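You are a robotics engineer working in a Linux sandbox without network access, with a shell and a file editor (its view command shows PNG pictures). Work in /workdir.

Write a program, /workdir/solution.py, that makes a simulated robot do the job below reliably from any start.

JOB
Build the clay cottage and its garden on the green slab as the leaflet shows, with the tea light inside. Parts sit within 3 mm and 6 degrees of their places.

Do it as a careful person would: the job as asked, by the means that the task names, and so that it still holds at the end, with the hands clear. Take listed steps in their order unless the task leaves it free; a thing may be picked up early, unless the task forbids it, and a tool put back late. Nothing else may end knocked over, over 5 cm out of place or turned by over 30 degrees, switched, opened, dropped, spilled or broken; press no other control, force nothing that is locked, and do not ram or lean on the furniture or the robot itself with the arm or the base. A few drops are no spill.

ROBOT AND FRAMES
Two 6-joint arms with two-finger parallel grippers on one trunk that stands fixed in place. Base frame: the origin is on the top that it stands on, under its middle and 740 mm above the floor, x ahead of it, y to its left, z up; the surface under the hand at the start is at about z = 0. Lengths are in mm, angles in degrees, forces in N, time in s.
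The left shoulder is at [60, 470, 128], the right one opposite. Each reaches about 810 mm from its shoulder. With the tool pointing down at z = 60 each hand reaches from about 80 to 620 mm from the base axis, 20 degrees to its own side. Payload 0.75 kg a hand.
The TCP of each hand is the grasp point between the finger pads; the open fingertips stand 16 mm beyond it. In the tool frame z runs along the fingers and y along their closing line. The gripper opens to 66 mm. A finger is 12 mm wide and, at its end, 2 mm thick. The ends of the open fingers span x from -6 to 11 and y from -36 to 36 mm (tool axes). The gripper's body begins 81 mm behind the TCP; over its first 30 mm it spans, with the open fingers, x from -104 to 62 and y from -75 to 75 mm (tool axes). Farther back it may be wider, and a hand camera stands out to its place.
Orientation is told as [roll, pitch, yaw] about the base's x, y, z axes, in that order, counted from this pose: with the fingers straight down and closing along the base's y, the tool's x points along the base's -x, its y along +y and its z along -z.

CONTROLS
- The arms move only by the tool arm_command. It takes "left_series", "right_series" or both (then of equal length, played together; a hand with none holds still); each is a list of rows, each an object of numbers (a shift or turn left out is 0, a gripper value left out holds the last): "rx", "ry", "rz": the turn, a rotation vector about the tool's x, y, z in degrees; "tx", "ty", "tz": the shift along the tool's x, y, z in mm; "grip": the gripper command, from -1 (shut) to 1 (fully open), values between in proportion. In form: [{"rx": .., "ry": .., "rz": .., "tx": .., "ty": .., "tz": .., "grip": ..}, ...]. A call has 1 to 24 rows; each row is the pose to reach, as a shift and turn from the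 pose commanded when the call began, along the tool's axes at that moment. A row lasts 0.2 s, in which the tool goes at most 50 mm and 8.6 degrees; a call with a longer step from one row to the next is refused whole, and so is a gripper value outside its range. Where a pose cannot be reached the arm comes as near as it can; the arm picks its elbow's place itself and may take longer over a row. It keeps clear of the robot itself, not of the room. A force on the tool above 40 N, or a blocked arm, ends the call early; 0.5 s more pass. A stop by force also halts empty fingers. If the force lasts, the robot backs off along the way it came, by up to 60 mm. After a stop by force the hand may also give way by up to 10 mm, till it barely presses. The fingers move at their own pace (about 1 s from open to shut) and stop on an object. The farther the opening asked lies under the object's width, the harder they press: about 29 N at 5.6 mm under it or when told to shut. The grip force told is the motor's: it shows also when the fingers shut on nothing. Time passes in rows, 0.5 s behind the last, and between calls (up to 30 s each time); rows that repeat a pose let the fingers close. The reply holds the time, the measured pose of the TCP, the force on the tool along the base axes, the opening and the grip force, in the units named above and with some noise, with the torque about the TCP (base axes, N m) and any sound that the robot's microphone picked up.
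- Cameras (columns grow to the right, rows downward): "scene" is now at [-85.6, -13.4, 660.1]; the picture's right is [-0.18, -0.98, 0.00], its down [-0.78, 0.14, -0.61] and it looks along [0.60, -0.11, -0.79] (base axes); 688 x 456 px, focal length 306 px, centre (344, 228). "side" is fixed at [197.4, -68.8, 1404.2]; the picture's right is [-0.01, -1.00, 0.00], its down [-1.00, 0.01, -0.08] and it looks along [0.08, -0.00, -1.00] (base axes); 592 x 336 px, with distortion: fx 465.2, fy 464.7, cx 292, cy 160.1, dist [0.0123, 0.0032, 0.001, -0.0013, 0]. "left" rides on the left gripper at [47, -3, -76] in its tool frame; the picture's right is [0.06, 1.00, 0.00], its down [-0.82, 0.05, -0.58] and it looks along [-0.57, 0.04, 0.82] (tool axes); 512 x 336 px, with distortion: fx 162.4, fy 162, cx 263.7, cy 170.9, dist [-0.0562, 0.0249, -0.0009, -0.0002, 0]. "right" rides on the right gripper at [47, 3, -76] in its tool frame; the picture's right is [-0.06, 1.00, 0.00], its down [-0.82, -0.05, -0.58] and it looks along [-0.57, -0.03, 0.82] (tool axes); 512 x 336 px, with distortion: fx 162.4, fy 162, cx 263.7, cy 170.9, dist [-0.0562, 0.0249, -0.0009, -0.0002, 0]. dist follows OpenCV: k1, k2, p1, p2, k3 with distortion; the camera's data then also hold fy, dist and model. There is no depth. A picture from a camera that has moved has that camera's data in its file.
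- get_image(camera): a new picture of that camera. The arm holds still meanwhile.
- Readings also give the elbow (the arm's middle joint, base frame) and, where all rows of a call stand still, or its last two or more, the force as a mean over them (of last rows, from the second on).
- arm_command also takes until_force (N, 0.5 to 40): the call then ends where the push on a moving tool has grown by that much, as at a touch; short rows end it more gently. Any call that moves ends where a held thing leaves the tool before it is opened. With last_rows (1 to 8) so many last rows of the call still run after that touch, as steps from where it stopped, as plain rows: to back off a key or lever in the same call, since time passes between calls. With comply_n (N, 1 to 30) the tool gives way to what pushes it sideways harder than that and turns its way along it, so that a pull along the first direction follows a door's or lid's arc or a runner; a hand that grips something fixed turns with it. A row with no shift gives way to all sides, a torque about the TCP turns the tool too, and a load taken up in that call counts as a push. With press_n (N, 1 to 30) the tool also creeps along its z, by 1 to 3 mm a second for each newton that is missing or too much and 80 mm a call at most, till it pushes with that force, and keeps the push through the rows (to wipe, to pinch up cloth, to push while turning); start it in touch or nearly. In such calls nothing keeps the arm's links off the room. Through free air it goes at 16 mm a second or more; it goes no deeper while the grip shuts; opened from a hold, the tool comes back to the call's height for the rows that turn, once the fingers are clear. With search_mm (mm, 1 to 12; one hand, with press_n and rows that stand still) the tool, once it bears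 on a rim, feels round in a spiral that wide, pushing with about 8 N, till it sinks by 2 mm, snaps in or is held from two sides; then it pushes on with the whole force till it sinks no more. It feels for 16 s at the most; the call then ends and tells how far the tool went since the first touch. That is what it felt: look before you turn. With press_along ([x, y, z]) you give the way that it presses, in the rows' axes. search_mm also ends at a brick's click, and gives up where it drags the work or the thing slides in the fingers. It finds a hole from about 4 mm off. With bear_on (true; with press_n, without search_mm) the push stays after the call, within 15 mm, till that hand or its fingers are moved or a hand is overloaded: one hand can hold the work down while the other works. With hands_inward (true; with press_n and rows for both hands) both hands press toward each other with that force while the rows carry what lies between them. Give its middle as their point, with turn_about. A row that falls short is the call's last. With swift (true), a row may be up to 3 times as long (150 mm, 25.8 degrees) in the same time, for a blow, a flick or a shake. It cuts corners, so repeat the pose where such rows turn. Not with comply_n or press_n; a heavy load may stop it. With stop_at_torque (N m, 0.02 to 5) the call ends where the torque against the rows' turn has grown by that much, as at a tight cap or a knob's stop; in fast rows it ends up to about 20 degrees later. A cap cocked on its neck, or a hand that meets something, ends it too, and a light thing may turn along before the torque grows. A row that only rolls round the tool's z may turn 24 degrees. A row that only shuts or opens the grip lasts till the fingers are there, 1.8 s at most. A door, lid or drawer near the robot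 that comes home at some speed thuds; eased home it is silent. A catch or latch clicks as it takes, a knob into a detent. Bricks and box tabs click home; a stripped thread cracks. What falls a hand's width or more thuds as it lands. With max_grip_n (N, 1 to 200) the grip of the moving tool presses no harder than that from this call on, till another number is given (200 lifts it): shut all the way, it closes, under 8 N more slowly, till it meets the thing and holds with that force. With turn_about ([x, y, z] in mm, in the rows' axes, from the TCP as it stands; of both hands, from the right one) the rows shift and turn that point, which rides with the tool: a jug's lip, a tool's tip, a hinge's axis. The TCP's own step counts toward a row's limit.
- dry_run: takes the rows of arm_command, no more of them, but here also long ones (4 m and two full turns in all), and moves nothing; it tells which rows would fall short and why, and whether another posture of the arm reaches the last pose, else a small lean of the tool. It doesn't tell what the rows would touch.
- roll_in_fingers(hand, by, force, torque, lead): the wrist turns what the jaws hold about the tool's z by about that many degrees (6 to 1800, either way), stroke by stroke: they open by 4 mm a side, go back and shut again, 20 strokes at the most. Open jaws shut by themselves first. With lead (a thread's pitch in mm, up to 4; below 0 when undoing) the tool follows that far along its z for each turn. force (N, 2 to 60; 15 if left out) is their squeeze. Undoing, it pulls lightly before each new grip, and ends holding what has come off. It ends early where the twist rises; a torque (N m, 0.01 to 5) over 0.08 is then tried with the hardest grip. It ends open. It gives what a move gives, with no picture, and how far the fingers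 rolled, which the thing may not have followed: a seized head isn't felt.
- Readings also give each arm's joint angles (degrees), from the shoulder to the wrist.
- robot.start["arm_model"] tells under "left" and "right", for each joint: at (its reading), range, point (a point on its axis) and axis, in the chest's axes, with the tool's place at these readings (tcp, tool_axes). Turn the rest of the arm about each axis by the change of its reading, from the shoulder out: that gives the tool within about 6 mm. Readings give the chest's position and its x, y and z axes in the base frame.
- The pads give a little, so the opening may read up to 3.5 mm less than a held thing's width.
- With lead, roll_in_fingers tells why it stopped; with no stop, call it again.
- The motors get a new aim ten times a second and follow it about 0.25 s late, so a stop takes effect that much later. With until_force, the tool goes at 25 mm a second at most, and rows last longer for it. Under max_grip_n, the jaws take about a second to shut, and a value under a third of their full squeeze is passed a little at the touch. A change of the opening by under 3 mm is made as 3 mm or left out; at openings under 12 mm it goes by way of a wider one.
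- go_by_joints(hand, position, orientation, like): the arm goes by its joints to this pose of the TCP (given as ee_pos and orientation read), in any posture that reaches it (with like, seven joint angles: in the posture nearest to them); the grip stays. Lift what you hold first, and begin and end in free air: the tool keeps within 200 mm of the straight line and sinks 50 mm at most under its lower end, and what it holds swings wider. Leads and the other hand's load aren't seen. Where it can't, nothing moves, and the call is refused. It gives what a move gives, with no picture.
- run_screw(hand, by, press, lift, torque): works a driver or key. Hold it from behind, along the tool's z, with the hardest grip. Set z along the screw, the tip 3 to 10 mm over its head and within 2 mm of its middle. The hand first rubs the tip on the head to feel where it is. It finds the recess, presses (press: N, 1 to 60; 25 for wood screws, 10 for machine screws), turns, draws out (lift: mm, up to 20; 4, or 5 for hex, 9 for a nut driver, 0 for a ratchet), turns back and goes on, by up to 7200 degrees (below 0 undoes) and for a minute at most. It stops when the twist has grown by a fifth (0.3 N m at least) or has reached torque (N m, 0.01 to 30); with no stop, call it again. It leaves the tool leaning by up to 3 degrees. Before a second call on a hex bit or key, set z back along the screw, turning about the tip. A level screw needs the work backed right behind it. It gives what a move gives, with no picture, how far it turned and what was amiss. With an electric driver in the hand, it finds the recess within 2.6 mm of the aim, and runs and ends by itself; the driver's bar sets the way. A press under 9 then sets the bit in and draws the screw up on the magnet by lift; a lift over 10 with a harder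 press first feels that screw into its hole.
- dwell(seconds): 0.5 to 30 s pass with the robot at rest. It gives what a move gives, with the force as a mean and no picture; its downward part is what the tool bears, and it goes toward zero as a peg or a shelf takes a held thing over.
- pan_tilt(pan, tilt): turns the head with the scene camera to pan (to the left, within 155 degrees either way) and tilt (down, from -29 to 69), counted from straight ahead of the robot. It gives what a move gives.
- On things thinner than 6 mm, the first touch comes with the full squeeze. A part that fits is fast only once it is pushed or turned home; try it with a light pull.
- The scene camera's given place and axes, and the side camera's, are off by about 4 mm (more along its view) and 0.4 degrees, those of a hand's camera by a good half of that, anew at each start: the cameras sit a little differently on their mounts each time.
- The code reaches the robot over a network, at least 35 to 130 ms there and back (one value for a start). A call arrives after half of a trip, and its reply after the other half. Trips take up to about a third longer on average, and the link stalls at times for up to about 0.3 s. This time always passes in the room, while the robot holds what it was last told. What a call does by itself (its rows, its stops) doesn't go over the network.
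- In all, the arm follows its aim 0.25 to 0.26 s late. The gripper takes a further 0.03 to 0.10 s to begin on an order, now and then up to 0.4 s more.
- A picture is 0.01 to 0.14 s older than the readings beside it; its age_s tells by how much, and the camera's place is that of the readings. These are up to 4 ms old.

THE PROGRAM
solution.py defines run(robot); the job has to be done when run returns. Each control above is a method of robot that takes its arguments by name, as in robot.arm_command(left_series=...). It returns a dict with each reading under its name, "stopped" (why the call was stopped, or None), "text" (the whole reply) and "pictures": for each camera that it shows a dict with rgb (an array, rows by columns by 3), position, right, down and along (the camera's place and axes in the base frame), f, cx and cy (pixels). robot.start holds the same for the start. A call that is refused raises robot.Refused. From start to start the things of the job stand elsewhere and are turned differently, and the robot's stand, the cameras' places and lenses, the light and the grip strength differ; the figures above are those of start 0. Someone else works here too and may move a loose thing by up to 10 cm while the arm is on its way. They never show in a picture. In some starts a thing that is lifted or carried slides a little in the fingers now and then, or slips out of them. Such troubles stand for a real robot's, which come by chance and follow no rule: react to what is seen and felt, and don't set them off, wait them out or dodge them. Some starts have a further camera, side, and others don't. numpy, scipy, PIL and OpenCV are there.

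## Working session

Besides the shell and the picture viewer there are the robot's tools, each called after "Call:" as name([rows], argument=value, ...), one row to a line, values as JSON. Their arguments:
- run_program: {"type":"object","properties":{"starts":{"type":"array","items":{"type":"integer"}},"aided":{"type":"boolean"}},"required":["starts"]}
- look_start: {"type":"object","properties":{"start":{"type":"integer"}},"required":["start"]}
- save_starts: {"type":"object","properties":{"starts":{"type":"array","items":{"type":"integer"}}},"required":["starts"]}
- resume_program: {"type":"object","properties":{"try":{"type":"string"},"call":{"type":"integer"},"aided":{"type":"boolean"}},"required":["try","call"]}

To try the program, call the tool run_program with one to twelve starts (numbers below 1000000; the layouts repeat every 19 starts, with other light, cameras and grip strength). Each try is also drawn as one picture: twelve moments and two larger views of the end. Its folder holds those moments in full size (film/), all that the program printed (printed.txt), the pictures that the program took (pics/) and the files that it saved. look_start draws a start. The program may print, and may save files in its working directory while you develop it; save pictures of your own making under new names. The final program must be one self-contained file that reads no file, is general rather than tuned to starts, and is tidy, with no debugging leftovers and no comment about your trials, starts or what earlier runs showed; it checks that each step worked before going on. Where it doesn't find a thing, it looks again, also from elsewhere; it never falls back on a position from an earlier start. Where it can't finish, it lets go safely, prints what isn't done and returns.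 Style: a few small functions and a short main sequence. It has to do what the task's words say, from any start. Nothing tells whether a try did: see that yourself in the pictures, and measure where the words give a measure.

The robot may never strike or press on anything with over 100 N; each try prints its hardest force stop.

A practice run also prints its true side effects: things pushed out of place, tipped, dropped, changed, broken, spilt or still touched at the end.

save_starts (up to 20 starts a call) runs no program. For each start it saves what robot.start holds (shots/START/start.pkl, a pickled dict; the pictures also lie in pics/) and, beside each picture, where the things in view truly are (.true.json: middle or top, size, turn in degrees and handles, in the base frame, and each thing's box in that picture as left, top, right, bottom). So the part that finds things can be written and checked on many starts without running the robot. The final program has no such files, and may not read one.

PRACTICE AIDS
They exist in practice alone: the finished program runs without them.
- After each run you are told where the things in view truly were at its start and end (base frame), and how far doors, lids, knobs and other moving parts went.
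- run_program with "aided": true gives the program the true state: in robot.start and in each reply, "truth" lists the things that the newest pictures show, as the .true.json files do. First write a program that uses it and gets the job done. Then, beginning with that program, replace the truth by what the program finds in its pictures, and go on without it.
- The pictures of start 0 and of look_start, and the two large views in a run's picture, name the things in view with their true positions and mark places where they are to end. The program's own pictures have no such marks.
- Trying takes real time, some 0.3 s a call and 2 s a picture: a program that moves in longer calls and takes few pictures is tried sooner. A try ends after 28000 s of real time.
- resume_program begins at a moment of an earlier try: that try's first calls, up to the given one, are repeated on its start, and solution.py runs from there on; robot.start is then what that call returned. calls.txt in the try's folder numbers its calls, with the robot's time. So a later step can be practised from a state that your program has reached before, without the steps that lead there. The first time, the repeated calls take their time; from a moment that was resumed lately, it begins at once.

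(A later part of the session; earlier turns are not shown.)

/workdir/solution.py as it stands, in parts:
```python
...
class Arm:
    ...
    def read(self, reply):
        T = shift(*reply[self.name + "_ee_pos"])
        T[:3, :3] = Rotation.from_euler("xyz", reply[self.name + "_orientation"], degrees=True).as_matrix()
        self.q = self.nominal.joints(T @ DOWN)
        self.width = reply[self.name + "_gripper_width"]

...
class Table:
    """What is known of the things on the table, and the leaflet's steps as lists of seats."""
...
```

```bash
cd /workdir && cat src/e_fit.py src/f_world.py
```

```text
# ---------------------------------------------------------------- fitting shapes to pictures

def slack(sideways, height=0.0, tilt=0.0, spin=0.0):
    """How far a pose may be off, as columns of nudges."""
    return np.diag([sideways, sideways, height, tilt, tilt, spin]).astype(float)


def about(point, T):
    """Changes nudges that turn about a point into nudges of the pose T."""
    out = np.eye(6)
    out[:3, 3:] = np.radians(np.cross(np.eye(3), T[:3, 3] - point).T)
    return out


def find_edges(view, edges, reach):
    """How far across each edge point the picture has an edge, and how much that is worth."""
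    steps = np.arange(-np.ceil(2 * reach) - 2, np.ceil(2 * reach) + 2.1, 0.5)
    line = edges.pixels[:, None] + steps[:, None] * edges.across[:, None]
    beside = edges.across[:, None, ::-1] * (0.8, -0.8)
    profile = sum(sample(view.vivid, line + k * beside) for k in (-1, 0, 1)) / 3
    slope = 2 * np.linalg.norm(ndimage.gaussian_filter1d(profile, 1.0, axis=1, order=1), axis=2)
    before, here, after = slope[:, :-2], slope[:, 1:-1], slope[:, 2:]
    merit = ((here >= before) & (here > after) & (here > 4)) * np.minimum(here, 40)
    merit *= np.exp(-0.5 * (steps[1:-1] / (1.5 * reach)) ** 2)
    best = np.arange(len(edges)), merit.argmax(1)
    curve = np.minimum(before[best] - 2 * here[best] + after[best], -1e-3)
    offset = steps[1:-1][best[1]] + (0.25 * (before[best] - after[best]) / curve).clip(-0.5, 0.5)
    light = profile.mean(2).clip(0) + 5
    within, beyond = (light[best[0], (best[1] + k).clip(0, len(steps) - 1)] for k in (-3, 5))
    glare = 0.45 * (within - beyond) / (within + beyond)
    return offset - glare, (merit[best] > 0) * np.minimum(here[best] / 16, 1)


def fit(views, things, slacks, others=(), reaches=(3, 2, 1.5, 1, 1)):
    """Moves the things and views that have slack till the things' edges lie on those in the pictures."""
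    slacks = {item: loose * item.freedom for item, loose in slacks.items()}
    place = {item: slice(6 * i, 6 * i + 6) for i, item in enumerate(slacks)}
    first = {item: item.T for item in slacks}
    state = np.zeros(6 * len(slacks))
    for reach in reaches:
        blocks = []
        for view, thing in itertools.product(views, things):
            edges = view.edges(thing, {*things, *others})
            if len(edges) < 6:
                continue
            pull = np.stack([((view.project(edges.points + 0.01 * axis) - edges.pixels) * edges.across).sum(1)
                             for axis in np.eye(3)], 1) / 0.01
            rows = np.zeros((len(edges), len(state)))
            for item, sign in ((thing, 1), (view, -1)):
                if item in slacks:
                    lever = np.radians(np.cross(edges.points - item.T[:3, 3], pull))
                    rows[:, place[item]] = sign * np.c_[pull, lever] @ slacks[item]
            bias = np.c_[0.25 * edges.outline, 0.07 * edges.across]
            blocks.append((rows, bias, *find_edges(view, edges, reach), np.zeros(len(edges))))
        step = np.zeros(len(state))
        for _ in range(4):
            normal, right = np.eye(len(state)), -state
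            for rows, bias, offset, worth, shared in blocks:
                rest = offset - rows @ step
                weight = worth / (0.25 * reach ** 2 + (rest - shared) ** 2)
                blame = np.linalg.solve(np.eye(3) + (bias.T * weight) @ bias, bias.T * weight)
                shared[:] = bias @ (blame @ rest)
                weighted = (rows - bias @ (blame @ rows)).T * weight
                normal, right = normal + weighted @ rows, right + weighted @ offset
            step = np.linalg.solve(normal, right)
        state += step
        for item in slacks:
            item.T = nudged(first[item], slacks[item] @ state[place[item]])
    for item in slacks:
        item.doubt = slacks[item] @ np.linalg.inv(normal)[place[item], place[item]] @ slacks[item].T


def support(view, edges, shifts=0.0):
    """How well the picture bears out each edge point, in contrast and in colour, for each set of shifts."""
    pixels = edges.pixels + shifts
    direction = np.round(np.arctan2(edges.across[:, 1], edges.across[:, 0]) * 8 / np.pi).astype(int) % 8
    contrast = view.contrasts[(direction, *view.index(pixels))]
    tint = np.zeros(contrast.shape)
    for paint in set(edges.paints):
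        these = edges.paints == paint
        inside, outside = (view.tint(paint, shaded)[view.index(pixels[..., these, :] + off * edges.across[these])]
                           for off, shaded in ((-1.5, view.q is not None), (2.5, False)))
        tint[..., these] = inside * (1 - 0.7 * outside * edges.outline[these])
    return contrast, tint


def joint(contrast, tint):
    return (0.3 + 0.7 * contrast) * (0.3 + 0.7 * tint)


def rough_evidence(view, edges, shifts):
    batches = (support(view, edges, shifts[i:i + 100]) for i in range(0, len(shifts), 100))
    return np.concatenate([(joint(*batch) - 0.3).sum(-1) for batch in batches])


def agreement(view, thing, others):
    """For each of a thing's edge points in a view, how surely the picture has it just there, from 0 to 1.
    From close by, the edges tell more than the colours."""
    edges = view.edges(thing, others, 1.5)
    if len(edges) < 6:
        return np.zeros(0)
    contrast, tint = support(view, edges)
    offset, worth = find_edges(view, edges, 1)
    found = np.minimum(1.5 * contrast, 1) * (worth > 0) * np.exp(-0.6 * offset ** 2)
    return joint(found, tint) if view.q is None else 0.65 * found + (0.15 + 0.2 * found) * tint


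def verdict(marks):
    """The mean of the marks of agreement; undecided where they are few."""
    return (marks.sum() + 0.45 * 8) / (len(marks) + 8)


def merit(view, thing, others):
    return verdict(agreement(view, thing, others))


def swing(view, things, others, span):
    """Turns a camera by up to span degrees to where its picture agrees best with the things."""
    edges = Edges(*map(np.concatenate, zip(*(view.edges(thing, others, 5).columns for thing in things))))
    local = apply(inv(view.T), edges.points)
    turns = [turn(*span * np.array(t)) for t in itertools.product(*[np.linspace(-1, 1, n) for n in (23, 23, 7)])]
    shifts = np.array([np.float16(view.pixels(local @ T[:3, :3]) - edges.pixels) for T in turns])
    view.T = view.T @ turns[rough_evidence(view, edges, shifts).argmax()]


def fit_chain(arm, views):
    """Finds the errors of the arm that explain where its camera was; returns the views that they explain."""
    spread = np.repeat([1.0, 2.5, 6.0, 0.5, 3.0, 0.25], 3)
    scales = [np.linalg.inv(np.linalg.cholesky(4 * view.doubt + slack(0.15, 0.15, 0.04, 0.04) ** 2)) for view in views]

    def gaps(errors):
        chain, lens = Chain(arm.chain.side, errors), nudged(arm.mount, errors[12:])
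        return [scale @ gap(chain.tool(view.q) @ lens, view.T) for view, scale in zip(views, scales)]

    def misfit(errors):
        return np.concatenate([step / (1 + step @ step / 20) ** 0.35 for step in gaps(errors)] + [errors / spread])

    errors = optimize.least_squares(misfit, np.zeros(18), x_scale=spread, max_nfev=40).x
    arm.chain = Chain(arm.chain.side, errors)
    return [view for view, step in zip(views, gaps(errors)) if step @ step < 60]


# ---------------------------------------------------------------- finding things

def patches(views, kind, places, others, count):
    """Those of the places at which all views show a patch of the kind's colour and size."""
    merit = np.ones(len(places))
    for view in views:
        tint = np.float32(view.tint(kind.paint))
        for other in others:
            local = apply(inv(view.T) @ other.T, other.solid.dots)
            if other.kind.paint.startswith(kind.paint) and local[:, 2].min() > 15:
                hull = cv2.convexHull(view.pixels(local).round().astype(np.int32))
                cv2.polylines(cv2.fillConvexPoly(tint, hull, 0), [hull], True, 0, 3)
        local = apply(inv(view.T), places)
        sizes = np.round(2 * np.log2(0.5 * kind.girth * view.focal[0] / local[:, 2].clip(60)))
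        blob = np.zeros(len(places))
        for size in np.unique(sizes):
            inner, outer = (cv2.GaussianBlur(tint, (0, 0), k * 2 ** (size / 2)) for k in (1, 2.5))
            blob[sizes == size] = (inner - 0.7 * outer)[view.index(view.pixels(local[sizes == size]))]
        merit *= blob.clip(0) ** (1 / len(views))
    while count and merit.max() > 0.04:
        best, count = places[merit.argmax()], count - 1
        merit[np.linalg.norm((places - best)[:, :2], axis=1) < 1.3 * kind.girth] = 0
        yield best


def resting_poses(kind, heart):
    """The ways in which a thing may lie with its heart at this point."""
    for attitude in kind.attitudes:
        span = 360 / len(kind.turns) if abs(attitude[2, 2]) > 0.999 else 360
        for yaw in np.arange(0, span, min(20, 400 / kind.radius)):
            yield shift(*heart) @ turn(z=yaw) @ attitude @ shift(*-kind.heart)


def fitted(views, kind, T, others, loose, reaches=(2, 1.5, 1, 1)):
    """A thing fitted from this pose, with the evidence for it and, as merit, how well two views at least agree."""
    thing = Thing(kind, T)
    fit(views, [thing], {thing: about(apply(T, kind.heart), T) @ loose}, others, reaches)
    marks = [agreement(view, thing, others) for view in views]
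    thing.evidence = sum((mark - 0.4).sum() for mark in marks)
    thing.merit = min(sorted(map(verdict, marks))[-2:])
    return thing


def usurps(views, thing, others):
    """Whether a thing that seems to be seen would hide more of what shows of the others than speaks for itself."""
    def evidence(screens):
        return sum((agreement(view, other, others + screens) - 0.4).sum() for view in views for other in near)

    near = [other for other in others if np.linalg.norm(other.middle - thing.middle) < other.kind.radius + 60]
    return evidence([]) - evidence([thing]) > thing.evidence


def surest(things):
    return max(filter(None, things), key=lambda thing: thing.evidence, default=None)


def best_pose(views, kind, guesses, others, span, rise, loose):
    """Tries the guesses, shifted by up to span sideways and rise in height, and fits the best of them."""
    pixel = min(np.linalg.norm(guesses[0][:3, 3] - view.T[:3, 3]) / view.focal[0] for view in views)
    step = max(span / 14, rise / 4, 0.8 * pixel, 1.3)
    axes = [np.arange(-round(extent / step), round(extent / step) + 1) * step for extent in (span, span, rise)]
    moves, rough = np.array(list(itertools.product(*axes))), []
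    for T in guesses:
        heart, total = apply(T, kind.heart), np.zeros(len(moves))
        for view in views:
            spacing = max(1.5, kind.radius * view.focal[0] / np.linalg.norm(heart - view.T[:3, 3]) / 8)
            edges = view.edges(Thing(kind, T), others if len(guesses) < 20 else (), spacing)
            total += spacing * rough_evidence(view, edges, (view.project(heart + moves) - view.project(heart))[:, None])
        rough.append((total.max(), shift(*moves[total.argmax()]) @ T))
    rough.sort(key=lambda pair: -pair[0])
    tilts = [round(lean(T) / 20) for _, T in rough]
    tried = [fitted(views, kind, T, others, loose) for i, (_, T) in enumerate(rough) if i < 3 or tilts[i] not in tilts[:i]]
    return surest(tried + [fitted(views, kind, T, others, loose, (5, 3, 2, 1.5, 1, 1)) for T in (guesses[0], surest(tried).T)])


def either_way(views, thing, others, loose):
    """The thing or, if that fits the views better, the thing turned round."""
    return surest([thing, len(thing.kind.turns) == 1 and fitted(views, thing.kind, thing.T @ turn(z=180), others, loose)])


# ---------------------------------------------------------------- the table

# What the arms keep off: the camera's mast, and, counted from the board, the leaflet, the pots and the walls.
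MAST = Kind("mast", loft([level(oval(0, 0, 62), 0), level(oval(-100, 0, 55), 700)], "grey"))
SURROUNDS = [Kind("leaflet", loft([level(rect(-215, 235, 190, 500), -9), level(rect(-215, 235, 335, 500), 260)], "grey")),
             Kind("pots", prism(rect(-700, 700, 255, 500), -9, 55, "grey")),
             Kind("back wall of the room", prism(rect(-900, 900, 330, 600), -9, 900, "grey")),
             Kind("side wall of the room", prism(rect(-900, -630, -900, 600), -9, 900, "grey"))]
FEET = np.array([(0, 0, 0, 70), (60, -470, 0, 100), (60, 470, 0, 100)])
UNSURVEYED = Kind("whatever lies about", moved(turn(z=-90), prism(mirrored([(190, 0), (650, 230), (650, 700)]), 0, 70, "grey")))


class Seat:
    """A place for a part on another thing. Its gates are the heights above it at which the part enters something."""

    def __init__(self, kind, base, place, *gates):
        self.kind, self.base, self.place, self.gates = kind, base, place, gates
        self.depth = max(gates, default=0)

    @property
    def T(self):
        return self.base.T @ self.place

    def holds(self, part):
        """Whether the part is down in the seat, which then leaves it little play."""
        placed = Thing(self.kind, part.twin(self.T))
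        x, y, z = part.middle - placed.middle
        return np.hypot(x, y) < 3.5 and abs(z) < 2 and apart(placed.T, part.T)[1] < 5


class Table:
    """What is known of the things on the table, and the leaflet's steps as lists of seats."""

    def __init__(self):
        slab, rack, block = self.stands = [Thing(kind) for kind in (SLAB, RACK, BLOCK)]
        self.slab, self.rack, self.block, self.board = slab, rack, block, Thing(BOARD)
        self.roof = Thing(ROOF)
        self.parts = ([Thing(kind) for kind in RACK_LOAD] + [self.roof]
                      + [Thing(kind) for kind in [TRUNK, FENCE, CROWN, LIGHT, CHIMNEY] + 3 * [TOADSTOOL]])
        self.steps = [
            [Seat(DOOR, slab, shift(-44, -14, -16), 16, 5), Seat(LIGHT, slab, HOUSE @ shift(z=-6), 6)],
            [Seat(FRONT, slab, HOUSE @ shift(0, -32, -11), 49, 11), Seat(BACK, slab, HOUSE @ shift(0, 32, -11), 11)],
            [Seat(GABLE, slab, HOUSE @ shift(x) @ turn(z=90), 51, 20) for x in (-43, 43)],
            [Seat(ROOF, slab, HOUSE @ shift(z=42), 40, 6)],
            [Seat(CHIMNEY, self.roof, shift(26, 0, 52), 12)],
            [Seat(TRUNK, slab, TRUNK_HOLE @ shift(z=-14), 14)],
            [Seat(CROWN, slab, TRUNK_HOLE @ shift(z=34), 14)],
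            [Seat(FENCE, slab, shift(58, -58, -12), 12)],
            [Seat(TOADSTOOL, slab, T @ shift(z=-12), 12) for T in TOADSTOOL_HOLES]]
        self.stores = ([Seat(kind, rack, T, 12) for kind, T in zip(RACK_LOAD, RACK_SLOTS)]
                       + [Seat(FENCE, block, shift(0, 20, -12), 12), Seat(TRUNK, block, shift(30, 85, -14), 14)])
        self.rests = ([Seat(TOADSTOOL, block, T @ shift(z=-12), 12) for T in BLOCK_HOLES]
                      + [Seat(CHIMNEY, block, BLOCK_SOCKET @ shift(z=-12), 12)] + self.steps[-1])
        self.built, self.false_leads = {}, []

    def things(self, *left_out):
        return [thing for thing in self.stands + [self.board] + self.parts
                if thing.T is not None and thing not in left_out]

    def obstacles(self, *left_out):
        fixed = [] if self.board.T is None else [Thing(kind, self.board.T) for kind in SURROUNDS]
        return self.things(*left_out) + fixed + [Thing(MAST, np.eye(4))]

    def loose(self):
        return [part for part in self.parts if part not in self.built.values()]

    def unfilled(self):
        """The empty seats in the leaflet's order; within a step, the one that lies behind the others comes first."""
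        def remoteness(seat):
            source = self.rack if seat.kind in RACK_LOAD else self.block
            return source.T is not None and apart(self.slab.T @ seat.place, source.T)[0]

        return [seat for step in self.steps for seat in sorted(step, key=remoteness)[::-1] if seat not in self.built]

    def drift(self, seat):
        """How far the roof has slid along its ridge, if this seat is for it or on it."""
        if not seat.gates or ROOF not in (seat.kind, seat.base.kind):
            return np.zeros(3)
        return self.slab.T[:3, 0] * (inv(self.slab.T @ HOUSE) @ self.roof.T)[0, 3]

    def seated(self, part, seat):
        return seat.holds(part) and np.linalg.norm(self.drift(seat)) < 2

    def free(self, seats, part):
        """Those of the seats that take this part and hold no other."""
        return [seat for seat in seats if seat.kind is part.kind
                and all(apart(seat.T, other.T)[0] > 15 for other in self.things(part) if other.kind is part.kind)]

    def clear_spots(self, part, attitude=np.eye(4)):
        """Places on the board or before it, near the middle of its front, where a part in this attitude has room."""
        things, spots = self.obstacles(part, self.board), []
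        places = sorted(grid(range(-160, 290, 20), range(-255, 120, 20), 0), key=lambda p: np.hypot(p[0], p[1] + 135))
        for yaw in range(0, 1 if part.kind.round and lean(attitude) < 1 else 360, 45):
            T = turn(z=yaw) @ attitude
            dots = apply(T, part.solid.dots)
            foot = np.r_[dots.mean(0)[:2], dots[:, 2].min()]
            for place in places:
                there = dots - foot + place
                on_board, before_it = abs(there[:, 1]).max() < 155, there[:, 1].max() < -175
                if (on_board or before_it) and clearance(np.insert(apply(self.board.T, there), 3, 0, 1), things) > 8:
                    spots.append(Seat(part.kind, self.board, shift(*place - foot - 9 * before_it * UP) @ T))
                    break
        return spots

    def carry_along(self, stand, before):
        """Lets the parts that were on a stand in its former pose follow it."""
        for part in self.things(self.board, *self.stands):
            if (abs(apply(inv(before), part.middle)) < stand.solid.high + (0, 0, 130)).all():
                part.T = stand.T @ inv(before) @ part.T

    def find_stand(self, view, stand, kind):
        others, before = [other for other in self.stands if other is not stand and other.T is not None], stand.T
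        places = grid(range(150, 520, 4), range(-520, 520, 4), 9 - kind.solid.low[2] + kind.heart[2])
        guesses = [T for heart in patches([view], kind, places, others, 3) for T in resting_poses(kind, heart)]
        best, loose = None, slack(5, spin=3)
        if guesses:
            best = best_pose([view], kind, guesses, others, 45, 0, loose)
            around = [shift(*move) @ best.T for move in grid((0, -56, 56), (0, -56, 56), 0)]
            best = either_way([view], best_pose([view], kind, around, others, 28, 0, loose), others, loose)
        if not best or best.merit < 0.4:
            raise Trouble(f"the {kind.name} is not to be seen")
        note("stand", kind.name, best.T[:3, 3], best.merit) #dev
        stand.T = best.T
        if before is not None:
            self.carry_along(stand, before)

    def place_board(self):
        along = heading(self.block.T[:3, 3] - self.rack.T[:3, 3]) + 1
        self.board.T = shift(*self.rack.T[:2, 3], 9) @ turn(z=along) @ shift(230)

    def grounded(self, kind, T, eye):
        """A pose moved along the line of sight till the thing rests on a stand, the board or the table."""
        ray, low = apply(T, kind.heart) - eye, apply(T, kind.solid.corners)[:, 2].min()
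        for ground in self.stands + [self.board]:
            moved_pose = shift(*ray * (ground.T[2, 3] - low) / ray[2]) @ T
            if ground.spans(apply(moved_pose, kind.heart)):
                return moved_pose
        return shift(*ray * -low / ray[2]) @ T

    def level(self, point):
        """The height of the stand, the board or the table under a point."""
        return max((ground.T[2, 3] for ground in self.stands + [self.board] if ground.spans(point)), default=0)

    def rested(self, kind, T):
        """A pose moved straight down or up till the thing rests on what is under it."""
        return shift(z=self.level(apply(T, kind.heart)) - apply(T, kind.solid.corners)[:, 2].min()) @ T

    def untried(self, find):
        return all(np.linalg.norm(find.middle - lead) > 20 for lead in self.false_leads)

    def let_fall(self, part):
        """Takes a part that a hand has lost to lie right below, unless it has been sought there in vain."""
        if part.lost is not None and self.untried(fallen := Thing(part.kind, self.rested(part.kind, part.lost))):
            part.T = fallen.T
        return part.T is not None

    def possible(self, views, part, finds):
        """Those finds of a part that have their middle outside the stands and the robot, and are not some other thing."""
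        return [find for find in finds if find.middle[2] > self.level(find.middle) - 2
                and (cdist([find.middle], FEET[:, :3]) > FEET[:, 3]).all() and not usurps(views, find, self.things(part))]

    def sightings(self, view, part, earlier):
        """What looks most like a part in a view from above: all over the table, or where it differs from an earlier one."""
        kind, others, eye = part.kind, self.things(part), view.T[:3, 3]
        ground = grid(range(-560, 550, 2), range(-400, 250, 2), -9)
        ground = apply(self.board.T, ground[(ground[:, 1] < 180) | (ground[:, 0] > 240)])
        ground = ground[(ground[:, 0] > 0) & (cdist(ground, FEET[:, :3]) > FEET[:, 3]).all(1)]
        places = ground + (eye - ground) * (9 + 0.7 * kind.heart[2]) / eye[2]
        if earlier:
            change = cv2.GaussianBlur((abs(view.tones - earlier.tones) / (1, 1, 2)).max(2), (0, 0), 2)
            change = change[view.index(view.project(places))]
            places = places[change >= min(0.06, change.max())]
        return [best_pose([view], kind, [self.grounded(kind, T, eye) for T in resting_poses(kind, heart)],
                          others, 3 + kind.radius / 6, 0, slack(3, spin=8))
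                for heart in patches([view], kind, places, others, 5)]

    def spot(self, view, part, earlier=None):
        """Looks for a part in the seats that take it and all over the table, and tells whether it is there."""
        kind, finds = part.kind, []
        for seat in self.free(self.stores + self.rests + self.unfilled()[:1], part):
            finds.append(best_pose([view], kind, [seat.T], self.things(part), 3, 0, slack(1.5, spin=1)))
            finds[-1].evidence *= 1.3
        if kind not in RACK_LOAD or all(find.merit < 0.55 for find in finds):
            finds += self.possible([view], part, self.sightings(view, part, earlier))
        best = surest(find for find in finds if find.merit > 0.42 and find.evidence > 3 and self.untried(find))
        note("spot", kind.name, best and best.middle, best and lean(best.T), best and best.merit, np.array([f.evidence for f in finds])) #dev
        if best:
            part.T = best.T
        return bool(best)
```

```bash
cd /workdir && cat src/g_look.py
```

```text
# ---------------------------------------------------------------- looking

def scattered(postures, count, taken):
    """So many of the postures that lie far from each other and from those taken."""
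    postures, scale = np.array(postures), (1, 1, 1, 1, 1, 2.5)
    for _ in range(count if len(postures) else 0):
        taken = taken + [postures[cdist(postures / scale, np.array(taken) / scale).min(1).argmax()]]
        yield taken[-1]


class Lookout:
    """Keeps what is known of the table up to date with the cameras."""

    def __init__(self, robot, arms, table):
        self.robot, self.arms, self.table = robot, arms, table
        self.first_overview, self.close_ups = None, []
        self.woods = {name: View(picture, camera_pose(picture)).table_tone()
                      for name, picture in robot.start["pictures"].items()}

    def hand_view(self, arm, picture, margin=0.5):
        q = arm.nominal.joints(camera_pose(picture) @ inv(arm.mount))
        view = View(picture, arm.chain.tool(q) @ arm.lens, arm.other.balls(arm.other.q), self.woods[arm.name])
        view.mask_fingers(arm.lens, arm.width, margin)
        view.q = q
        view.meta = (len(_LOG) - 1, arm.name, arm.lens, arm.width, margin) #dev
        return view

    def look(self, arm, margin=0.5):
        view = self.hand_view(arm, self.robot.get_image(camera=arm.name)["pictures"][arm.name], margin)
        arm.q = view.q
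        return view

    def overview(self):
        picture = self.robot.get_image(camera="scene")["pictures"]["scene"]
        T = self.first_overview.T if self.first_overview else camera_pose(picture)
        view = View(picture, T, np.vstack([arm.balls(arm.q) for arm in self.arms]), self.woods["scene"])
        view.meta = (len(_LOG) - 1, "scene") #dev
        return view

    def tour(self, arm, place, count, earlier=()):
        """Pictures of a place from very different postures."""
        things = self.table.obstacles() + [Thing(UNSURVEYED, np.eye(4))]
        postures = [q for q in arm.viewpoints(place, (195, 240), (10, 30, 48)) if arm.room(q, things) > 25]
        postures, views = list(scattered(postures, count, [PARKED] + [view.q for view in earlier])), []
        while postures:
            with contextlib.suppress(Trouble):
                arm.travel(postures.pop(cdist(postures, [arm.q]).argmin()), things)
                self.robot.dwell(seconds=0.5)
                views.append(self.look(arm, 4))
        return views

    def calibrate(self, arm, stand):
        """Finds an arm's errors from pictures of the slab, then measures a further stand and refines both."""
        slab, things, views = self.table.slab, self.table.things(), []
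        arm.chain = arm.nominal
        for count in (7, 4, 4):
            for view in self.tour(arm, slab.T[:3, 3], count, views):
                view.T = arm.nominal.tool(view.q) @ arm.mount
                swing(view, [slab], things, 9)
                fit([view], [slab], {view: slack(7, 7, 3, 3)}, things, (6, 4, 3, 2, 1.5, 1))
                views.append(view)
            good = [view for view in views if merit(view, slab, things) > 0.6]
            note("cal", arm.name, np.array([merit(view, slab, things) for view in views])) #dev
            if len(good) >= 5 and len(fit_chain(arm, good)) >= 5:
                break
        else:
            raise Trouble(f"the {arm.name} camera doesn't make out the slab")
        beside = self.tour(arm, stand.T[:3, 3], 3, views)
        views, before = views + beside, stand.T
        stand.T = best_pose(beside, stand.kind, [before], self.table.things(stand), 10, 0, slack(4, spin=2)).T
        for _ in range(2):
            for view in views:
                view.T = arm.chain.tool(view.q) @ arm.lens
            fit(views, [slab, stand], {**dict.fromkeys(views, slack(2, 2, 1, 1)), stand: slack(2, spin=1)}, things)
            self.table.carry_along(stand, before)
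            before = stand.T
            fit_chain(arm, views)
        note("cal", arm.chain.errors, np.std([gap(arm.chain.tool(v.q) @ arm.lens, v.T) for v in views], 0), stand.T[:3, 3]); snap("cal", views) #dev

    def survey(self, pan, tilt):
        """Finds the stands, calibrates the arms and the scene camera on them, and finds the parts."""
        self.robot.pan_tilt(pan=pan, tilt=tilt)
        table, view = self.table, self.overview()
        for stand, kind in zip(table.stands, (SLAB, FULL_RACK, BLOCK)):
            table.find_stand(view, stand, kind)
        table.place_board()
        for part, slot in zip(table.parts, RACK_SLOTS):
            part.T = table.rack.T @ slot
        for arm, stand in zip(self.arms, sorted(table.stands[1:], key=lambda stand: -stand.T[1, 3])):
            self.calibrate(arm, stand)
            arm.travel(PARKED, table.obstacles() + [Thing(UNSURVEYED, np.eye(4))])
        table.place_board()
        view = self.overview()
        if merit(view, table.slab, table.things()) < 0.45:
            raise Trouble("the slab has moved")
        fit([view], table.stands, {view: slack(5, 5, 0.5, 0.5)}, table.things())
        self.first_overview = view
        for part in table.parts:
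            table.spot(view, part)
        snap("survey", [view]) #dev

    def refresh(self):
        """Looks from above for the things that are no longer where they were; those on the slab show too little."""
        table, view = self.table, self.overview()
        for stand in table.stands:
            if merit(view, stand, table.things()) < 0.45:
                table.find_stand(view, stand, stand.kind)
        note("refresh", *["%s%d" % (t.kind.name[:2], 100 * merit(view, t, table.things())) for t in table.things(table.board)]) #dev
        for part in table.loose():
            if part.T is None:
                missing = not table.let_fall(part)
            else:
                missing = not table.slab.spans(part.middle) and merit(view, part, table.things()) < 0.38
            if missing and all(part is not arm.held for arm in self.arms):
                table.spot(view, part, part.lost is not None and self.first_overview)
        snap("refresh", [view]) #dev

    def seek(self, part):
        """Looks all over with the hand cameras for a part that the scene camera doesn't show."""
        for arm in self.arms[::-1]:
            for place in grid((450, 250), arm.chain.side * np.array([-60, -300]), 9):
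                if any(self.table.spot(view, part) for view in self.tour(arm, place, 2)):
                    return
            arm.travel(PARKED, self.table.obstacles())
        self.table.false_leads.clear()
        raise Trouble(f"the {part.kind.name} is not to be seen")

    def observe(self, arm, part, earlier, keep_off=None):
        """Takes a picture of a part from where it shows best, and from another side than the earlier views. A part
        in the other hand is to be seen from low down, along the closing line, and also once it is lowered."""
        things, others, held = self.table.obstacles(), self.table.things(part), part is arm.other.held
        dots = apply(part.T, part.solid.dots[::len(part.solid.dots) // 60 + 1])
        dots = np.vstack([dots, dots[dots[:, 2] <= np.median(dots[:, 2])] - held * HEADROOM * UP])
        rays = [unit(part.middle - view.T[:3, 3]) for view in earlier] + held * [UP]
        closing = held * arm.other.tool[:3, 1]
        trial, choices = self.hand_view(arm, self.robot.start["pictures"][arm.name]), []
        for q in arm.viewpoints(dots.mean(0), part.kind.radius + np.array([110, 140, 185, 245, 325]), (20, 40, 58, 72)):
            if arm.room(q, things) > 14 and (keep_off is None or between(arm.balls(q), keep_off) > 28):
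                trial.T = arm.chain.tool(q) @ arm.lens
                sight = part.middle - trial.T[:3, 3]
                sine = np.prod([np.linalg.norm(np.cross(unit(sight), ray)) for ray in rays])
                worth = sine * (0.6 + abs(unit(sight) @ closing)) * trial.shows(dots, others).mean() / np.linalg.norm(sight)
                choices.append((worth / (1 + np.abs(q - arm.q).max() / 600), q))
        for _, q in sorted(choices, key=lambda choice: -choice[0])[:4]:
            with contextlib.suppress(Trouble):
                arm.travel(q, things)
                self.robot.dwell(seconds=0.5)
                return self.look(arm)
        raise Trouble(f"the {arm.name} camera gets no view of the {part.kind.name}")

    def search_round(self, views, part):
        """What looks most like a part near where it was thought to be, however it lies."""
        table, kind, others = self.table, part.kind, self.table.things(part)
        around, span, loose = np.arange(-30, 31, 2), 2 + kind.radius / 6, slack(3, 3, 10, 10)
        places = grid(around + part.middle[0], around + part.middle[1], range(4, int(part.middle[2]) + 40, 2))
        by_colour = [T for heart in patches(views, kind, places, others, 2) for T in resting_poses(kind, heart)]
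        on_ground = [table.rested(kind, T) for T in resting_poses(kind, part.middle)]
        finds = [best_pose(views, kind, guesses, others, sideways, rise, loose)
                 for guesses, sideways, rise in ((by_colour, span, span), (on_ground, 0.6 * kind.radius, 0)) if guesses]
        return surest(table.possible(views, part, finds))

    def locate(self, part):
        """Measures a resting part with the nearer hand's camera: from two sides, or from three if it shows faintly."""
        arm = min(self.arms, key=lambda arm: apart(arm.chain.stand, part.T)[0])
        kind, others, views = part.kind, self.table.things(part), [self.observe(arm, part, [])]
        for _ in range(2):
            views.append(self.observe(arm, part, views))
            best = best_pose(views, kind, [part.T], others, 8, 5, slack(3, 3, 3, 4))
            if best.merit < 0.5 or lean(best.T) > 4 or part.lost is not None:
                best = surest([best, self.search_round(views, part)])
            best = either_way(views, best, others, slack(3, 3, 3, 4))
            if not 0.3 < best.merit < 0.44:
                break
        note("locate", kind.name, best.middle, lean(best.T), best.merit, "from", part.middle); snap("locate", views, best) #dev
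        if best.merit < 0.39 or best.evidence < 3 or not self.table.possible(views, part, [best]):
            self.table.false_leads.append(part.middle)
            part.T = None
            raise Trouble(f"the {kind.name} is not where it was seen")
        part.T, self.close_ups = best.T, views

    def recheck(self, arm, part):
        """Measures a part once more with the hand that is about to take it."""
        view, others = self.look(arm), self.table.things(part)
        before = part.T #dev
        slacks = {**dict.fromkeys(self.close_ups, slack(0.6, 0.6, 0.15, 0.15)), part: slack(1.5, 1.5, 2, 2)}
        fit(self.close_ups + [view], [part], slacks, others, (2, 1.5, 1))
        note("recheck", gap(before, part.T), merit(view, part, others)); snap("recheck", self.close_ups + [view], part) #dev
        if merit(view, part, others) < 0.4:
            raise Trouble(f"the {part.kind.name} has moved")

    def gauge(self, arm, views, seat=None, span=2):
        """Measures how a part sits in the arm's hand; the first view is that hand's. Given a seat, returns
        the part's pose in it, as that arm reckons poses."""
        part, table = arm.held, self.table
        part.T, others = arm.tool @ arm.hold, table.things(part)
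        if seat:
            stand = seat.base if seat.base in table.stands else table.slab
            before = stand.T
            slacks = {seat.base: slack(0.7, 0.5, 0.7, 0.7), stand: slack(1, spin=0.4)}
            fit(views, list(slacks), {**slacks, **dict.fromkeys(views, slack(0.7, 0.7, 0.2, 0.2))}, others + [part])
            note("stand merit", np.array([merit(view, stand, others + [part]) for view in views]), gap(before, stand.T)[[0, 1, 5]]) #dev
            if max(merit(view, stand, others + [part]) for view in views) < 0.42:
                stand.T = before
                raise Trouble(f"the {stand.kind.name} has moved")
            base = seat.base.T
            table.carry_along(stand, before)
            seat.base.T = base
        tool = views[0].T @ inv(arm.lens)
        loose = np.kron(np.eye(2), tool[:3, :3]) * (2, 1, 2, part.kind.wobble, 4, part.kind.wobble)
        tip = tool @ shift(*FINGERTIP)

        def search(reach):
            swings = sorted({*7 * part.freedom[4] * np.arange(-(reach // 3), reach // 3 + 1)}, key=abs)
            guesses = [tip @ turn(y=a) @ inv(tip) @ tool @ arm.hold for a in swings]
            return best_pose(views, part.kind, guesses, others, reach, reach, loose)

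        best = search(span)
        if best.merit < 0.47:
            slipped = search(12)
            best = slipped if slipped.merit > 0.48 and slipped.evidence > best.evidence + 4 else best
        note("gauge slip", gap(arm.hold, inv(tool) @ best.T), "merit", best.merit, "off", seat and gap(np.eye(4), inv(best.twin(seat.T)) @ best.T), "corr", gap(arm.tool, tool), "doubt", np.sqrt(np.diag(best.doubt))); snap("gauge", views, best) #dev
        if best.merit < 0.36 and best.evidence < 8:
            raise Trouble(f"the {part.kind.name} is not to be made out in the fingers")
        part.T, arm.hold, self.close_ups = best.T, inv(tool) @ best.T, views
        return seat and arm.tool @ inv(tool) @ part.twin(seat.T)

    def align(self, views, base):
        """Corrects the poses of the views by the slab and a further base, which may have slid if it is the roof."""
        slacks = dict.fromkeys(views, slack(1.5, 1, 0.3, 0.5))
        if base is self.table.roof:
            slacks[base] = slack(1.5, 0.5, 0.7, 0.7)
        fit(views, list({self.table.slab, base}), slacks, self.table.things())

    def inspect(self, part, seat):
        """Measures a part that has been set into a seat, from further sides unless it plainly sits there."""
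        views, others = [self.look(arm) for arm in self.arms], self.table.things(part)
        self.align(views, seat.base)
        best = best_pose(views, part.kind, [part.twin(seat.T), part.T], others, 3, 3, slack(1.5, 1.5, 2, 2))
        note("inspect", best.merit, gap(np.eye(4), inv(best.twin(seat.T)) @ best.T)); snap("inspect", views, best) #dev
        part.T = best.T
        if best.merit < 0.4 or not self.table.seated(part, seat):
            self.locate(part)

    def review(self):
        """Looks the work over from all round, and strikes off the outer parts that it doesn't show in their seats."""
        table, views = self.table, []
        for arm in self.arms:
            views += self.tour(arm, table.slab.T[:3, 3] + 40 * UP, 3)
            arm.travel(PARKED, table.obstacles())
        self.align(views, table.roof)
        note("review roof", gap(np.eye(4), inv(table.slab.T @ HOUSE @ shift(z=42)) @ table.roof.T)) #dev
        for seat in [seat for seat in table.built if seat.kind in (CHIMNEY, CROWN, FENCE, TOADSTOOL)]:
            part = table.built[seat]
            found = fitted(views, part.kind, part.T, table.things(part), slack(1.5, 1.5, 2, 2))
            note("review", part.kind.name, gap(np.eye(4), inv(found.twin(seat.T)) @ found.T), found.evidence, np.array([merit(view, found, table.things(part)) for view in views])) #dev
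            if max(merit(view, found, table.things(part)) for view in views) < 0.46 or not table.seated(found, seat):
                del table.built[seat]
        snap("review", views) #dev
```

```bash
cd /workdir && cat src/i_work.py; cat harness.py
```

```text
# ---------------------------------------------------------------- building

class Insertion:
    """Leads a held part into a seat under the eyes of both hands."""

    def __init__(self, arm, seat, lookout, views):
        self.arm, self.seat, self.lookout, self.table = arm, seat, lookout, lookout.table
        self.goal = lookout.gauge(arm, views, seat, 6)

    def measure(self):
        arm, lookout = self.arm, self.lookout
        arm.feel()
        self.goal = lookout.gauge(arm, [lookout.look(arm), lookout.look(arm.other)], self.seat)

    def pose(self, height):
        """The tool's pose that has the part so high over its place."""
        return shift(z=height) @ self.goal @ inv(self.arm.hold)

    @property
    def miss(self):
        return apply(self.arm.tool, FINGERTIP) - apply(self.pose(0), FINGERTIP)

    @property
    def height(self):
        """How high the part's higher end is over its place."""
        kind = self.seat.kind
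        return self.miss[2] + abs((self.arm.tool @ self.arm.hold)[2, 0]) * kind.solid.high[0] * (not kind.round)

    def trace(self): #dev
        note("at", np.r_[(self.miss @ self.goal[:3, :3])[:2], self.height]) #dev
    def wiggle(self, T, push):
        """Presses the tool down from a pose and rocks it along its closing line, sweeping slowly across that line."""
        chain, along, end = self.arm.chain, unit(T[:3, 1] * (1, 1, 0)), shift(z=-push) @ T
        poses = []
        for i in range(20):
            rocked = shift(*0.45 * push * (-1) ** (i // 2) * along) @ chain.pressed(T, push)
            sweep = 2 * np.sin(i * np.pi / 9.5) * np.cross(UP, along)
            poses.append(shift(*sweep) @ nudged(end, gap(end, rocked) * min(1, (19 - i) / 6)))
        self.arm.play([chain.joints(pose) for pose in poses])

    def enter(self, gate, push):
        """Lines the part up over a gate and eases it through."""
        arm = self.arm
        if arm.bare_room(arm.chain.joints(self.pose(0)), self.table.obstacles(arm.held), arm.width) < -2:
            raise Trouble(f"the {self.seat.kind.name} has shifted in the fingers")
        arm.settle(self.pose(gate + 4), 2)
        note("over gate", gate) #dev
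        self.measure()
        arm.glide(self.pose(gate + 2.5), self.pose(gate - push), pace=0.06)
        self.trace() #dev
        if self.height > gate - 3 and (push > 5 or self.seat.base is not self.table.roof):
            self.wiggle(self.pose(gate), push + 0.5)

    def centre_roof(self):
        aim = shift(z=-0.5) @ self.arm.tool
        for _ in range(6):
            if np.linalg.norm(self.table.drift(self.seat)) > 1:
                note("drift", self.table.drift(self.seat)) #dev
                aim = shift(*-self.table.drift(self.seat)) @ aim
                self.arm.glide(aim, pace=0.06)
                self.measure()

    def run(self):
        """Takes the part through whichever gate is next below it, and pushes it home."""
        pushes = {gate: [5, 5, 6, 7.5, 9, 9] if gate else [2, 5, 8] for gate in self.seat.gates + (0,)}
        while self.height > 1.4:
            gate = max(gate for gate in pushes if self.height > gate - 2.5)
            if gate and pushes[gate]:
                self.enter(gate, pushes[gate].pop(0))
            elif gate:
                raise Trouble(f"the {self.seat.kind.name} doesn't go in")
            elif pushes[0]:
                self.arm.glide(shift(*-self.miss - pushes[0].pop(0) * UP) @ self.arm.tool, pace=0.1)
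            else:
                break
            self.measure()
            self.trace() #dev
        self.centre_roof()


class Builder:
    """Picks the parts up and sets them into their seats."""

    def __init__(self, robot):
        self.arms = left, right = Arm(robot, "left"), Arm(robot, "right")
        left.other, right.other = right, left
        self.table, self.mishaps = Table(), (Trouble, robot.Refused)
        self.lookout = Lookout(robot, self.arms, self.table)

    @property
    def holder(self):
        """The arm that holds a part, with the grasp that it has on it by now."""
        return next(((arm, Grasp(inv(arm.hold), arm.grasp.width)) for arm in self.arms if arm.held), None)

    def take(self, part, leg):
        """Shuts the leg's hand on the part."""
        arm, grasp, things = leg.arm, leg.grasp, self.table.obstacles(part)
        part.T = Thing(part.kind, leg.start).twin(part.T)
        at, before = (arm.chain.joints(part.T @ grasp.T @ T) for T in (np.eye(4), BACK_OFF))
        arm.grip(max(grasp.openings, key=lambda width: min(arm.bare_room(at, things, width), 4)))
        arm.travel(before, things + [part])
        self.lookout.recheck(arm, part)
        arm.grasp = grasp
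        arm.settle(part.T @ grasp.T)
        note("at grasp", gap(np.eye(4), inv(part.T @ grasp.T) @ arm.tool)) #dev
        arm.grip(0)
        note("shut", arm.width, gap(np.eye(4), inv(part.T @ grasp.T) @ arm.tool)) #dev
        miss = (inv(arm.tool) @ part.T @ grasp.T)[:3, 3] * (1, 0, 1)
        arm.held, arm.hold = part, shift(*miss) @ inv(grasp.T)
        arm.feel()

    def let_go(self, arm):
        opening, arm.held, arm.grasp = arm.grasp.openings[-1], None, None
        arm.grip(max(opening, arm.width + 4))
        arm.glide(arm.tool @ BACK_OFF)

    def lift(self, arm, rise):
        arm.glide(arm.raised(arm.tool, rise), pace=0.15)
        arm.feel()

    def carry(self, arm, T):
        arm.travel(arm.chain.joints(T @ inv(arm.hold)), self.table.obstacles(arm.held))
        arm.feel()

    def withdraw(self):
        """Takes the hands, with what they hold, clear of the things and out of the scene camera's way."""
        for arm in sorted(self.arms, key=lambda arm: bool(arm.held)):
            with contextlib.suppress(Trouble):
                if arm.held:
                    arm.feel()
                for _ in range(3):
                    if arm.held and arm.room(arm.q, self.table.obstacles(arm.held)) < 8:
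                        self.lift(arm, 25)
            with contextlib.suppress(Trouble):
                if arm.grasp and not arm.held:
                    self.let_go(arm)
        for arm in sorted(self.arms, key=lambda arm: arm.q[0]):
            if np.abs(arm.q - PARKED).max() > 5:
                arm.adrift = True
                arm.travel(PARKED, self.table.obstacles(arm.held))
            if arm.held:
                arm.feel()
            else:
                arm.grip(66)

    def watch(self, arm, poses):
        """Views of the held part, from its own hand and from the other, which stays clear of the arm as it
        brings the part into these poses."""
        tools = [T @ inv(arm.hold) @ back for T in poses for back in (np.eye(4), BACK_OFF)]
        keep_off = np.vstack([arm.balls(arm.chain.joints(T), arm.grasp.openings[-1]) for T in tools])
        arm.other.grip(66)
        own = self.lookout.look(arm)
        with contextlib.suppress(Trouble):
            return [own, self.lookout.observe(arm.other, arm.held, [own], keep_off)]
        return [own, self.lookout.overview()]

    def set_in(self, leg):
        """Carries the held part to the leg's seat, puts it in and lets go."""
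        arm, seat = leg.arm, leg.seat
        goal = Thing(seat.kind, leg.end).twin(seat.T)
        self.carry(arm, shift(z=seat.depth + HEADROOM) @ goal)
        if seat.gates:
            Insertion(arm, seat, self.lookout, self.watch(arm, [arm.held.T, goal])).run()
        else:
            arm.settle(shift(z=5) @ goal @ inv(arm.hold), 2)
            arm.glide(shift(z=-3) @ goal @ inv(arm.hold), pace=0.1)
        self.let_go(arm)

    def put_down(self):
        """Sets the held part down on a clear spot, upright if that can be done."""
        hand, part = self.holder, self.holder[0].held
        for attitude in (np.eye(4), DOWN @ inv(hand[1].T)):
            for spot in self.table.clear_spots(part, attitude):
                for _, pose in stances([hand], part.kind, spot.T, HEADROOM, self.table.obstacles(part)).values():
                    return self.set_in(Leg(hand, None, pose, spot))
        raise Trouble(f"there is no clear spot for the {part.kind.name}")

    def pass_on(self, part, leg):
        """Does one leg of a part's route."""
        arm, other = leg.arm, leg.arm.other
        if other.held:
            self.take(part, leg)
            self.let_go(other)
            other.travel(PARKED, self.table.obstacles())
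        elif not arm.held:
            other.travel(PARKED, self.table.obstacles())
            self.take(part, leg)
            self.lift(arm, 14 + HEADROOM)
        if leg.seat:
            self.set_in(leg)
        else:
            self.carry(arm, leg.end)
            self.lookout.gauge(arm, self.watch(arm, [leg.end]), span=6)

    def bring(self, part, seat):
        """Brings a part into a seat or, if it has to be gripped anew on the way, to where it rests meanwhile."""
        legs = route(self.table, self.arms, part, seat, self.holder)
        note("route", *[x for leg in legs for x in (leg.arm.name, round(lean(leg.grasp.T @ DOWN) * np.sign(-leg.grasp.T[2, 0])), apply(leg.grasp.T, FINGERTIP).round(), "seat" if leg.seat else ">")]) #dev
        for leg in legs:
            try:
                self.pass_on(part, leg)
            except Trouble:
                leg.grasp.cost += 2
                raise
            if leg.seat:
                return self.lookout.inspect(part, leg.seat)

    def choose(self, seat):
        """The part that is to go into a seat, measured where it rests."""
        parts = [part for part in self.table.loose() if part.kind is seat.kind]
        part = min(parts, key=lambda part: (part.tries // 3, np.inf if part.T is None else apart(part.T, seat.T)[0]))
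        part.tries += 1
        if part.T is None:
            self.lookout.seek(part)
        self.lookout.locate(part)
        return part

    def fill(self, seat):
        """Gets a part into a seat, beginning anew from whatever a failed try has left."""
        self.table.false_leads.clear()
        held_for = 0
        for _ in range(12):
            try:
                self.withdraw()
                self.lookout.refresh()
                note("==== FILL", seat.kind.name) #dev
                held_for = held_for + 1 if self.holder else 0
                if held_for == 2:
                    self.put_down()
                    continue
                part = self.holder[0].held if self.holder else self.choose(seat)
                if not self.table.seated(part, seat):
                    self.bring(part, seat)
                if self.table.seated(part, seat):
                    part.T, self.table.built[seat] = part.twin(seat.T), part
                    return
            except self.mishaps as mishap:
                print(f"Trying again: {mishap}.")
                note("TROUBLE", mishap) #dev
        raise Trouble(f"the {seat.kind.name} could not be put in its place")

    def get_bearings(self):
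        for pan, tilt in ((-8, 57), (5, 52), (-20, 52)):
            try:
                self.withdraw()
                return self.lookout.survey(pan, tilt)
            except self.mishaps as mishap:
                print(f"Looking again: {mishap}.")
                note("TROUBLE", mishap) #dev
        raise Trouble("the kit is not to be made out")

    def build(self):
        for _ in range(3):
            if self.table.unfilled():
                for seat in self.table.unfilled():
                    self.fill(seat)
                self.withdraw()
                self.lookout.review()

    def finish(self):
        """Puts down whatever is still held, and takes the hands clear."""
        for _ in range(3):
            with contextlib.suppress(*self.mishaps):
                self.withdraw()
                if not self.holder:
                    return
                self.put_down()


def run(robot):
    builder = Builder(robot)
    globals()["_B"] = builder #dev
    try:
        builder.get_bearings()
        builder.build()
    except builder.mishaps as mishap:
        print(f"Stopping: {mishap}.")
    builder.finish()
    missing = [seat.kind.name for seat in builder.table.unfilled()]
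    print(f"Not done: {', '.join(missing)}." if missing else "The cottage and its garden are built.")


# ---- development harness
import pickle, time, traceback, builtins
np.set_printoptions(precision=2, suppress=True, linewidth=200)
_LOG = []
_TXT = []
def note(*a):
    _TXT.append('[%d] ' % len(_LOG) + ' '.join('%.2f' % x if isinstance(x, float) else '(' + ' '.join('%g' % (round(float(y), 1 if abs(x).max() > 1 else 2) + 0) for y in x.ravel()) + ')' if isinstance(x, np.ndarray) else str(x) for x in a))
_SNAP = []; _REAL = {}
def snap(tag, views, extra=None):
    _TXT[-1] += ' #%d' % len(_SNAP)
    _SNAP.append(dict(tag=tag, at=len(_LOG), views=[(v.meta, v.T, v.balls, v.q) for v in views], things=[(t.kind.name, t.T) for t in _B.table.stands + [_B.table.board] + _B.table.parts],
                      extra=extra and (extra.kind.name, extra.T), arms=[(a.chain.errors, a.q, a.width, a.held and _B.table.parts.index(a.held), a.hold) for a in _B.arms]))
class _Tap:
    def __init__(s, r):
        s.r = r; s.start = r.start; s.Refused = r.Refused
    def __getattr__(s, n):
        def f(**kw):
            t0 = time.time()
            try: o = getattr(s.r, n)(**kw); _REAL[n] = _REAL.get(n, 0) + np.array([1, time.time() - t0])
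            except s.Refused as e:
                _LOG.append((n, kw, {'refused': str(e)})); note('REFUSED', e); raise
            d = {k: v for k, v in o.items() if k not in ('pictures', 'text')}
            d['text'] = '\n'.join(l for l in o['text'].split('\n') if not l.startswith(('t:', 'left_', 'right_', 'chest', 'head', 'left joints allow', 'right joints allow')))
            if n != 'get_image' and (d['text'] or o['stopped']): note('TEXT', o['stopped'], '|', d['text'])
            d['pictures'] = {c: {k: v for k, v in p.items() if k != 'rgb'} for c, p in (o.get('pictures') or {}).items()}
            _LOG.append((n, kw, d))
            return o
        return f
_run = run
def run(robot):
    t = time.time(); c = time.process_time()
    try: _run(_Tap(robot))
    except Exception:
        note(traceback.format_exc()); print(traceback.format_exc()[-400:])
    finally:
        note('real', time.time() - t, 'cpu', time.process_time() - c, 'rss', __import__('resource').getrusage(0).ru_maxrss // 1024, *[x for kv in _REAL.items() for x in kv])
        pickle.dump((robot.start, _LOG), open('log.pkl', 'wb')); open('notes.txt', 'w').write('\n'.join(_TXT) + '\n'); pickle.dump(_SNAP, open('snap.pkl', 'wb'))
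```

```bash
cd /workdir && cat > fin.sh <<'E'
#!/bin/bash
cd /workdir; cat src/*.py | grep -v '#dev$' > solution.py; python -m py_compile solution.py && wc -l solution.py && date
E
chmod +x fin.sh && ./fin.sh && (python -m pyflakes solution.py 2>&1 | head); grep -n "note(\|snap(\|_LOG\|_B\b\|truth\|\.trace" solution.py; awk 'length>130' solution.py | wc -l; ls runs/022_start135; cat ev.py; sed -n '/def height/,/def wiggle/p' solution.py; df -h /workdir | tail -1
```

```text
1869 solution.py
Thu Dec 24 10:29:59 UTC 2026
python3.13: No module named pyflakes
0
calls.txt
film
film.png
log.pkl
notes.txt
pics
printed.txt
snap.pkl
solution.py
"""ev.py run..: end state against the seats (aided runs)"""
from dev import *
def evaluate(th):
    W=Table();W.slab.T=[t for t in th if t.kind is SLAB][0].T;out=[];th=list(th)
    for seat in sum(W.steps,[]):
        if seat.kind is ROOF: W.parts[5].T=seat.T
        if seat.kind is TRUNK: W.parts[6].T=seat.T
        c=[t for t in th if t.kind is seat.kind]
        if not c: out.append(seat.kind.name[:2]+':?');continue
        t=min(c,key=lambda t:apart(t.T,seat.T)[0]);d,a=apart(t.twin(seat.T),t.T);a=max(a,t.tilt)
        if d<20: th.remove(t)
        out.append('%s:%.1f/%d%s'%(seat.kind.name[:2],d,a,'!!' if d>2.6 or a>5 else ''))
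    return ' '.join(out)
if __name__=='__main__':
  for r in sys.argv[1:]:
    r=r.split('/')[-1];s,L=pickle.load(open(f'runs/{r}/log.pkl','rb'));last={};first=[t for t in s['truth'] if 'slab' in t['name']][0]
    for n,kw,o in L:
        now={}
        for t in o.get('truth') or []: now.setdefault(t['name'],[]).append(t)
        if n=='get_image':
            for k,v in now.items(): last[k]=v+[u for u in last.get(k,[]) if all(np.linalg.norm(np.subtract(u['centre'],w['centre']))>12 for w in v)][:(3 if 'toad' in k else 2 if 'gable' in k else 1)-len(v)]
    sl=[v[0] for k,v in last.items() if 'slab' in k][0]
    print(r,evaluate(true_things(sum(last.values(),[]))),'| slab moved',np.subtract(sl['centre'],first['centre'])[:2],sl['yaw']-first['yaw'],'calls',len(L))
    def height(self):
        """How high the part's higher end is over its place."""
        kind = self.seat.kind
        return self.miss[2] + abs((self.arm.tool @ self.arm.hold)[2, 0]) * kind.solid.high[0] * (not kind.round)

    def wiggle(self, T, push):
/dev/vda        252G  5.9G   76G   8% /
```

```bash
cd /workdir && python - <<'E'
p='src/i_work.py'
s=open(p).read()
old='''        self.table, self.mishaps = Table(), (Trouble, robot.Refused)
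'''
new='''        self.table, self.mishaps = Table(), (Trouble, robot.Refused, np.linalg.LinAlgError, cv2.error)
'''
assert old in s
open(p,'w').write(s.replace(old,new))
E
./fin.sh && python - <<'E'
import ast,re
src=open('/workdir/solution.py').read()
t=ast.parse(src)
names=set()
for n in ast.walk(t):
    if isinstance(n,(ast.FunctionDef,ast.ClassDef)): names.add(n.name)
    elif isinstance(n,ast.Name) and isinstance(n.ctx,ast.Store): names.add(n.id)
    elif isinstance(n,ast.Attribute) and isinstance(n.ctx,ast.Store): names.add(n.attr)
    elif isinstance(n,ast.alias): names.add(n.asname or n.name)
print([n for n in names if len(re.findall(r'\b'+n+r'\b',src))<2])
print(sorted([(n.end_lineno-n.lineno+1,n.name) for n in ast.walk(t) if isinstance(n,ast.FunctionDef)])[-8:])
import importlib.util
sp=importlib.util.spec_from_file_location('s','/workdir/solution.py');m=importlib.util.module_from_spec(sp);sp.loader.exec_module(m);print('ok')
E
cp solution.py final_a.py
```

```text
1869 solution.py
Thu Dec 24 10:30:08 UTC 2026
['__len__']
[(22, 'hides'), (22, 'observe'), (25, 'calibrate'), (25, 'travel'), (30, '__init__'), (33, 'gauge'), (37, 'fit'), (39, 'route')]
ok
```

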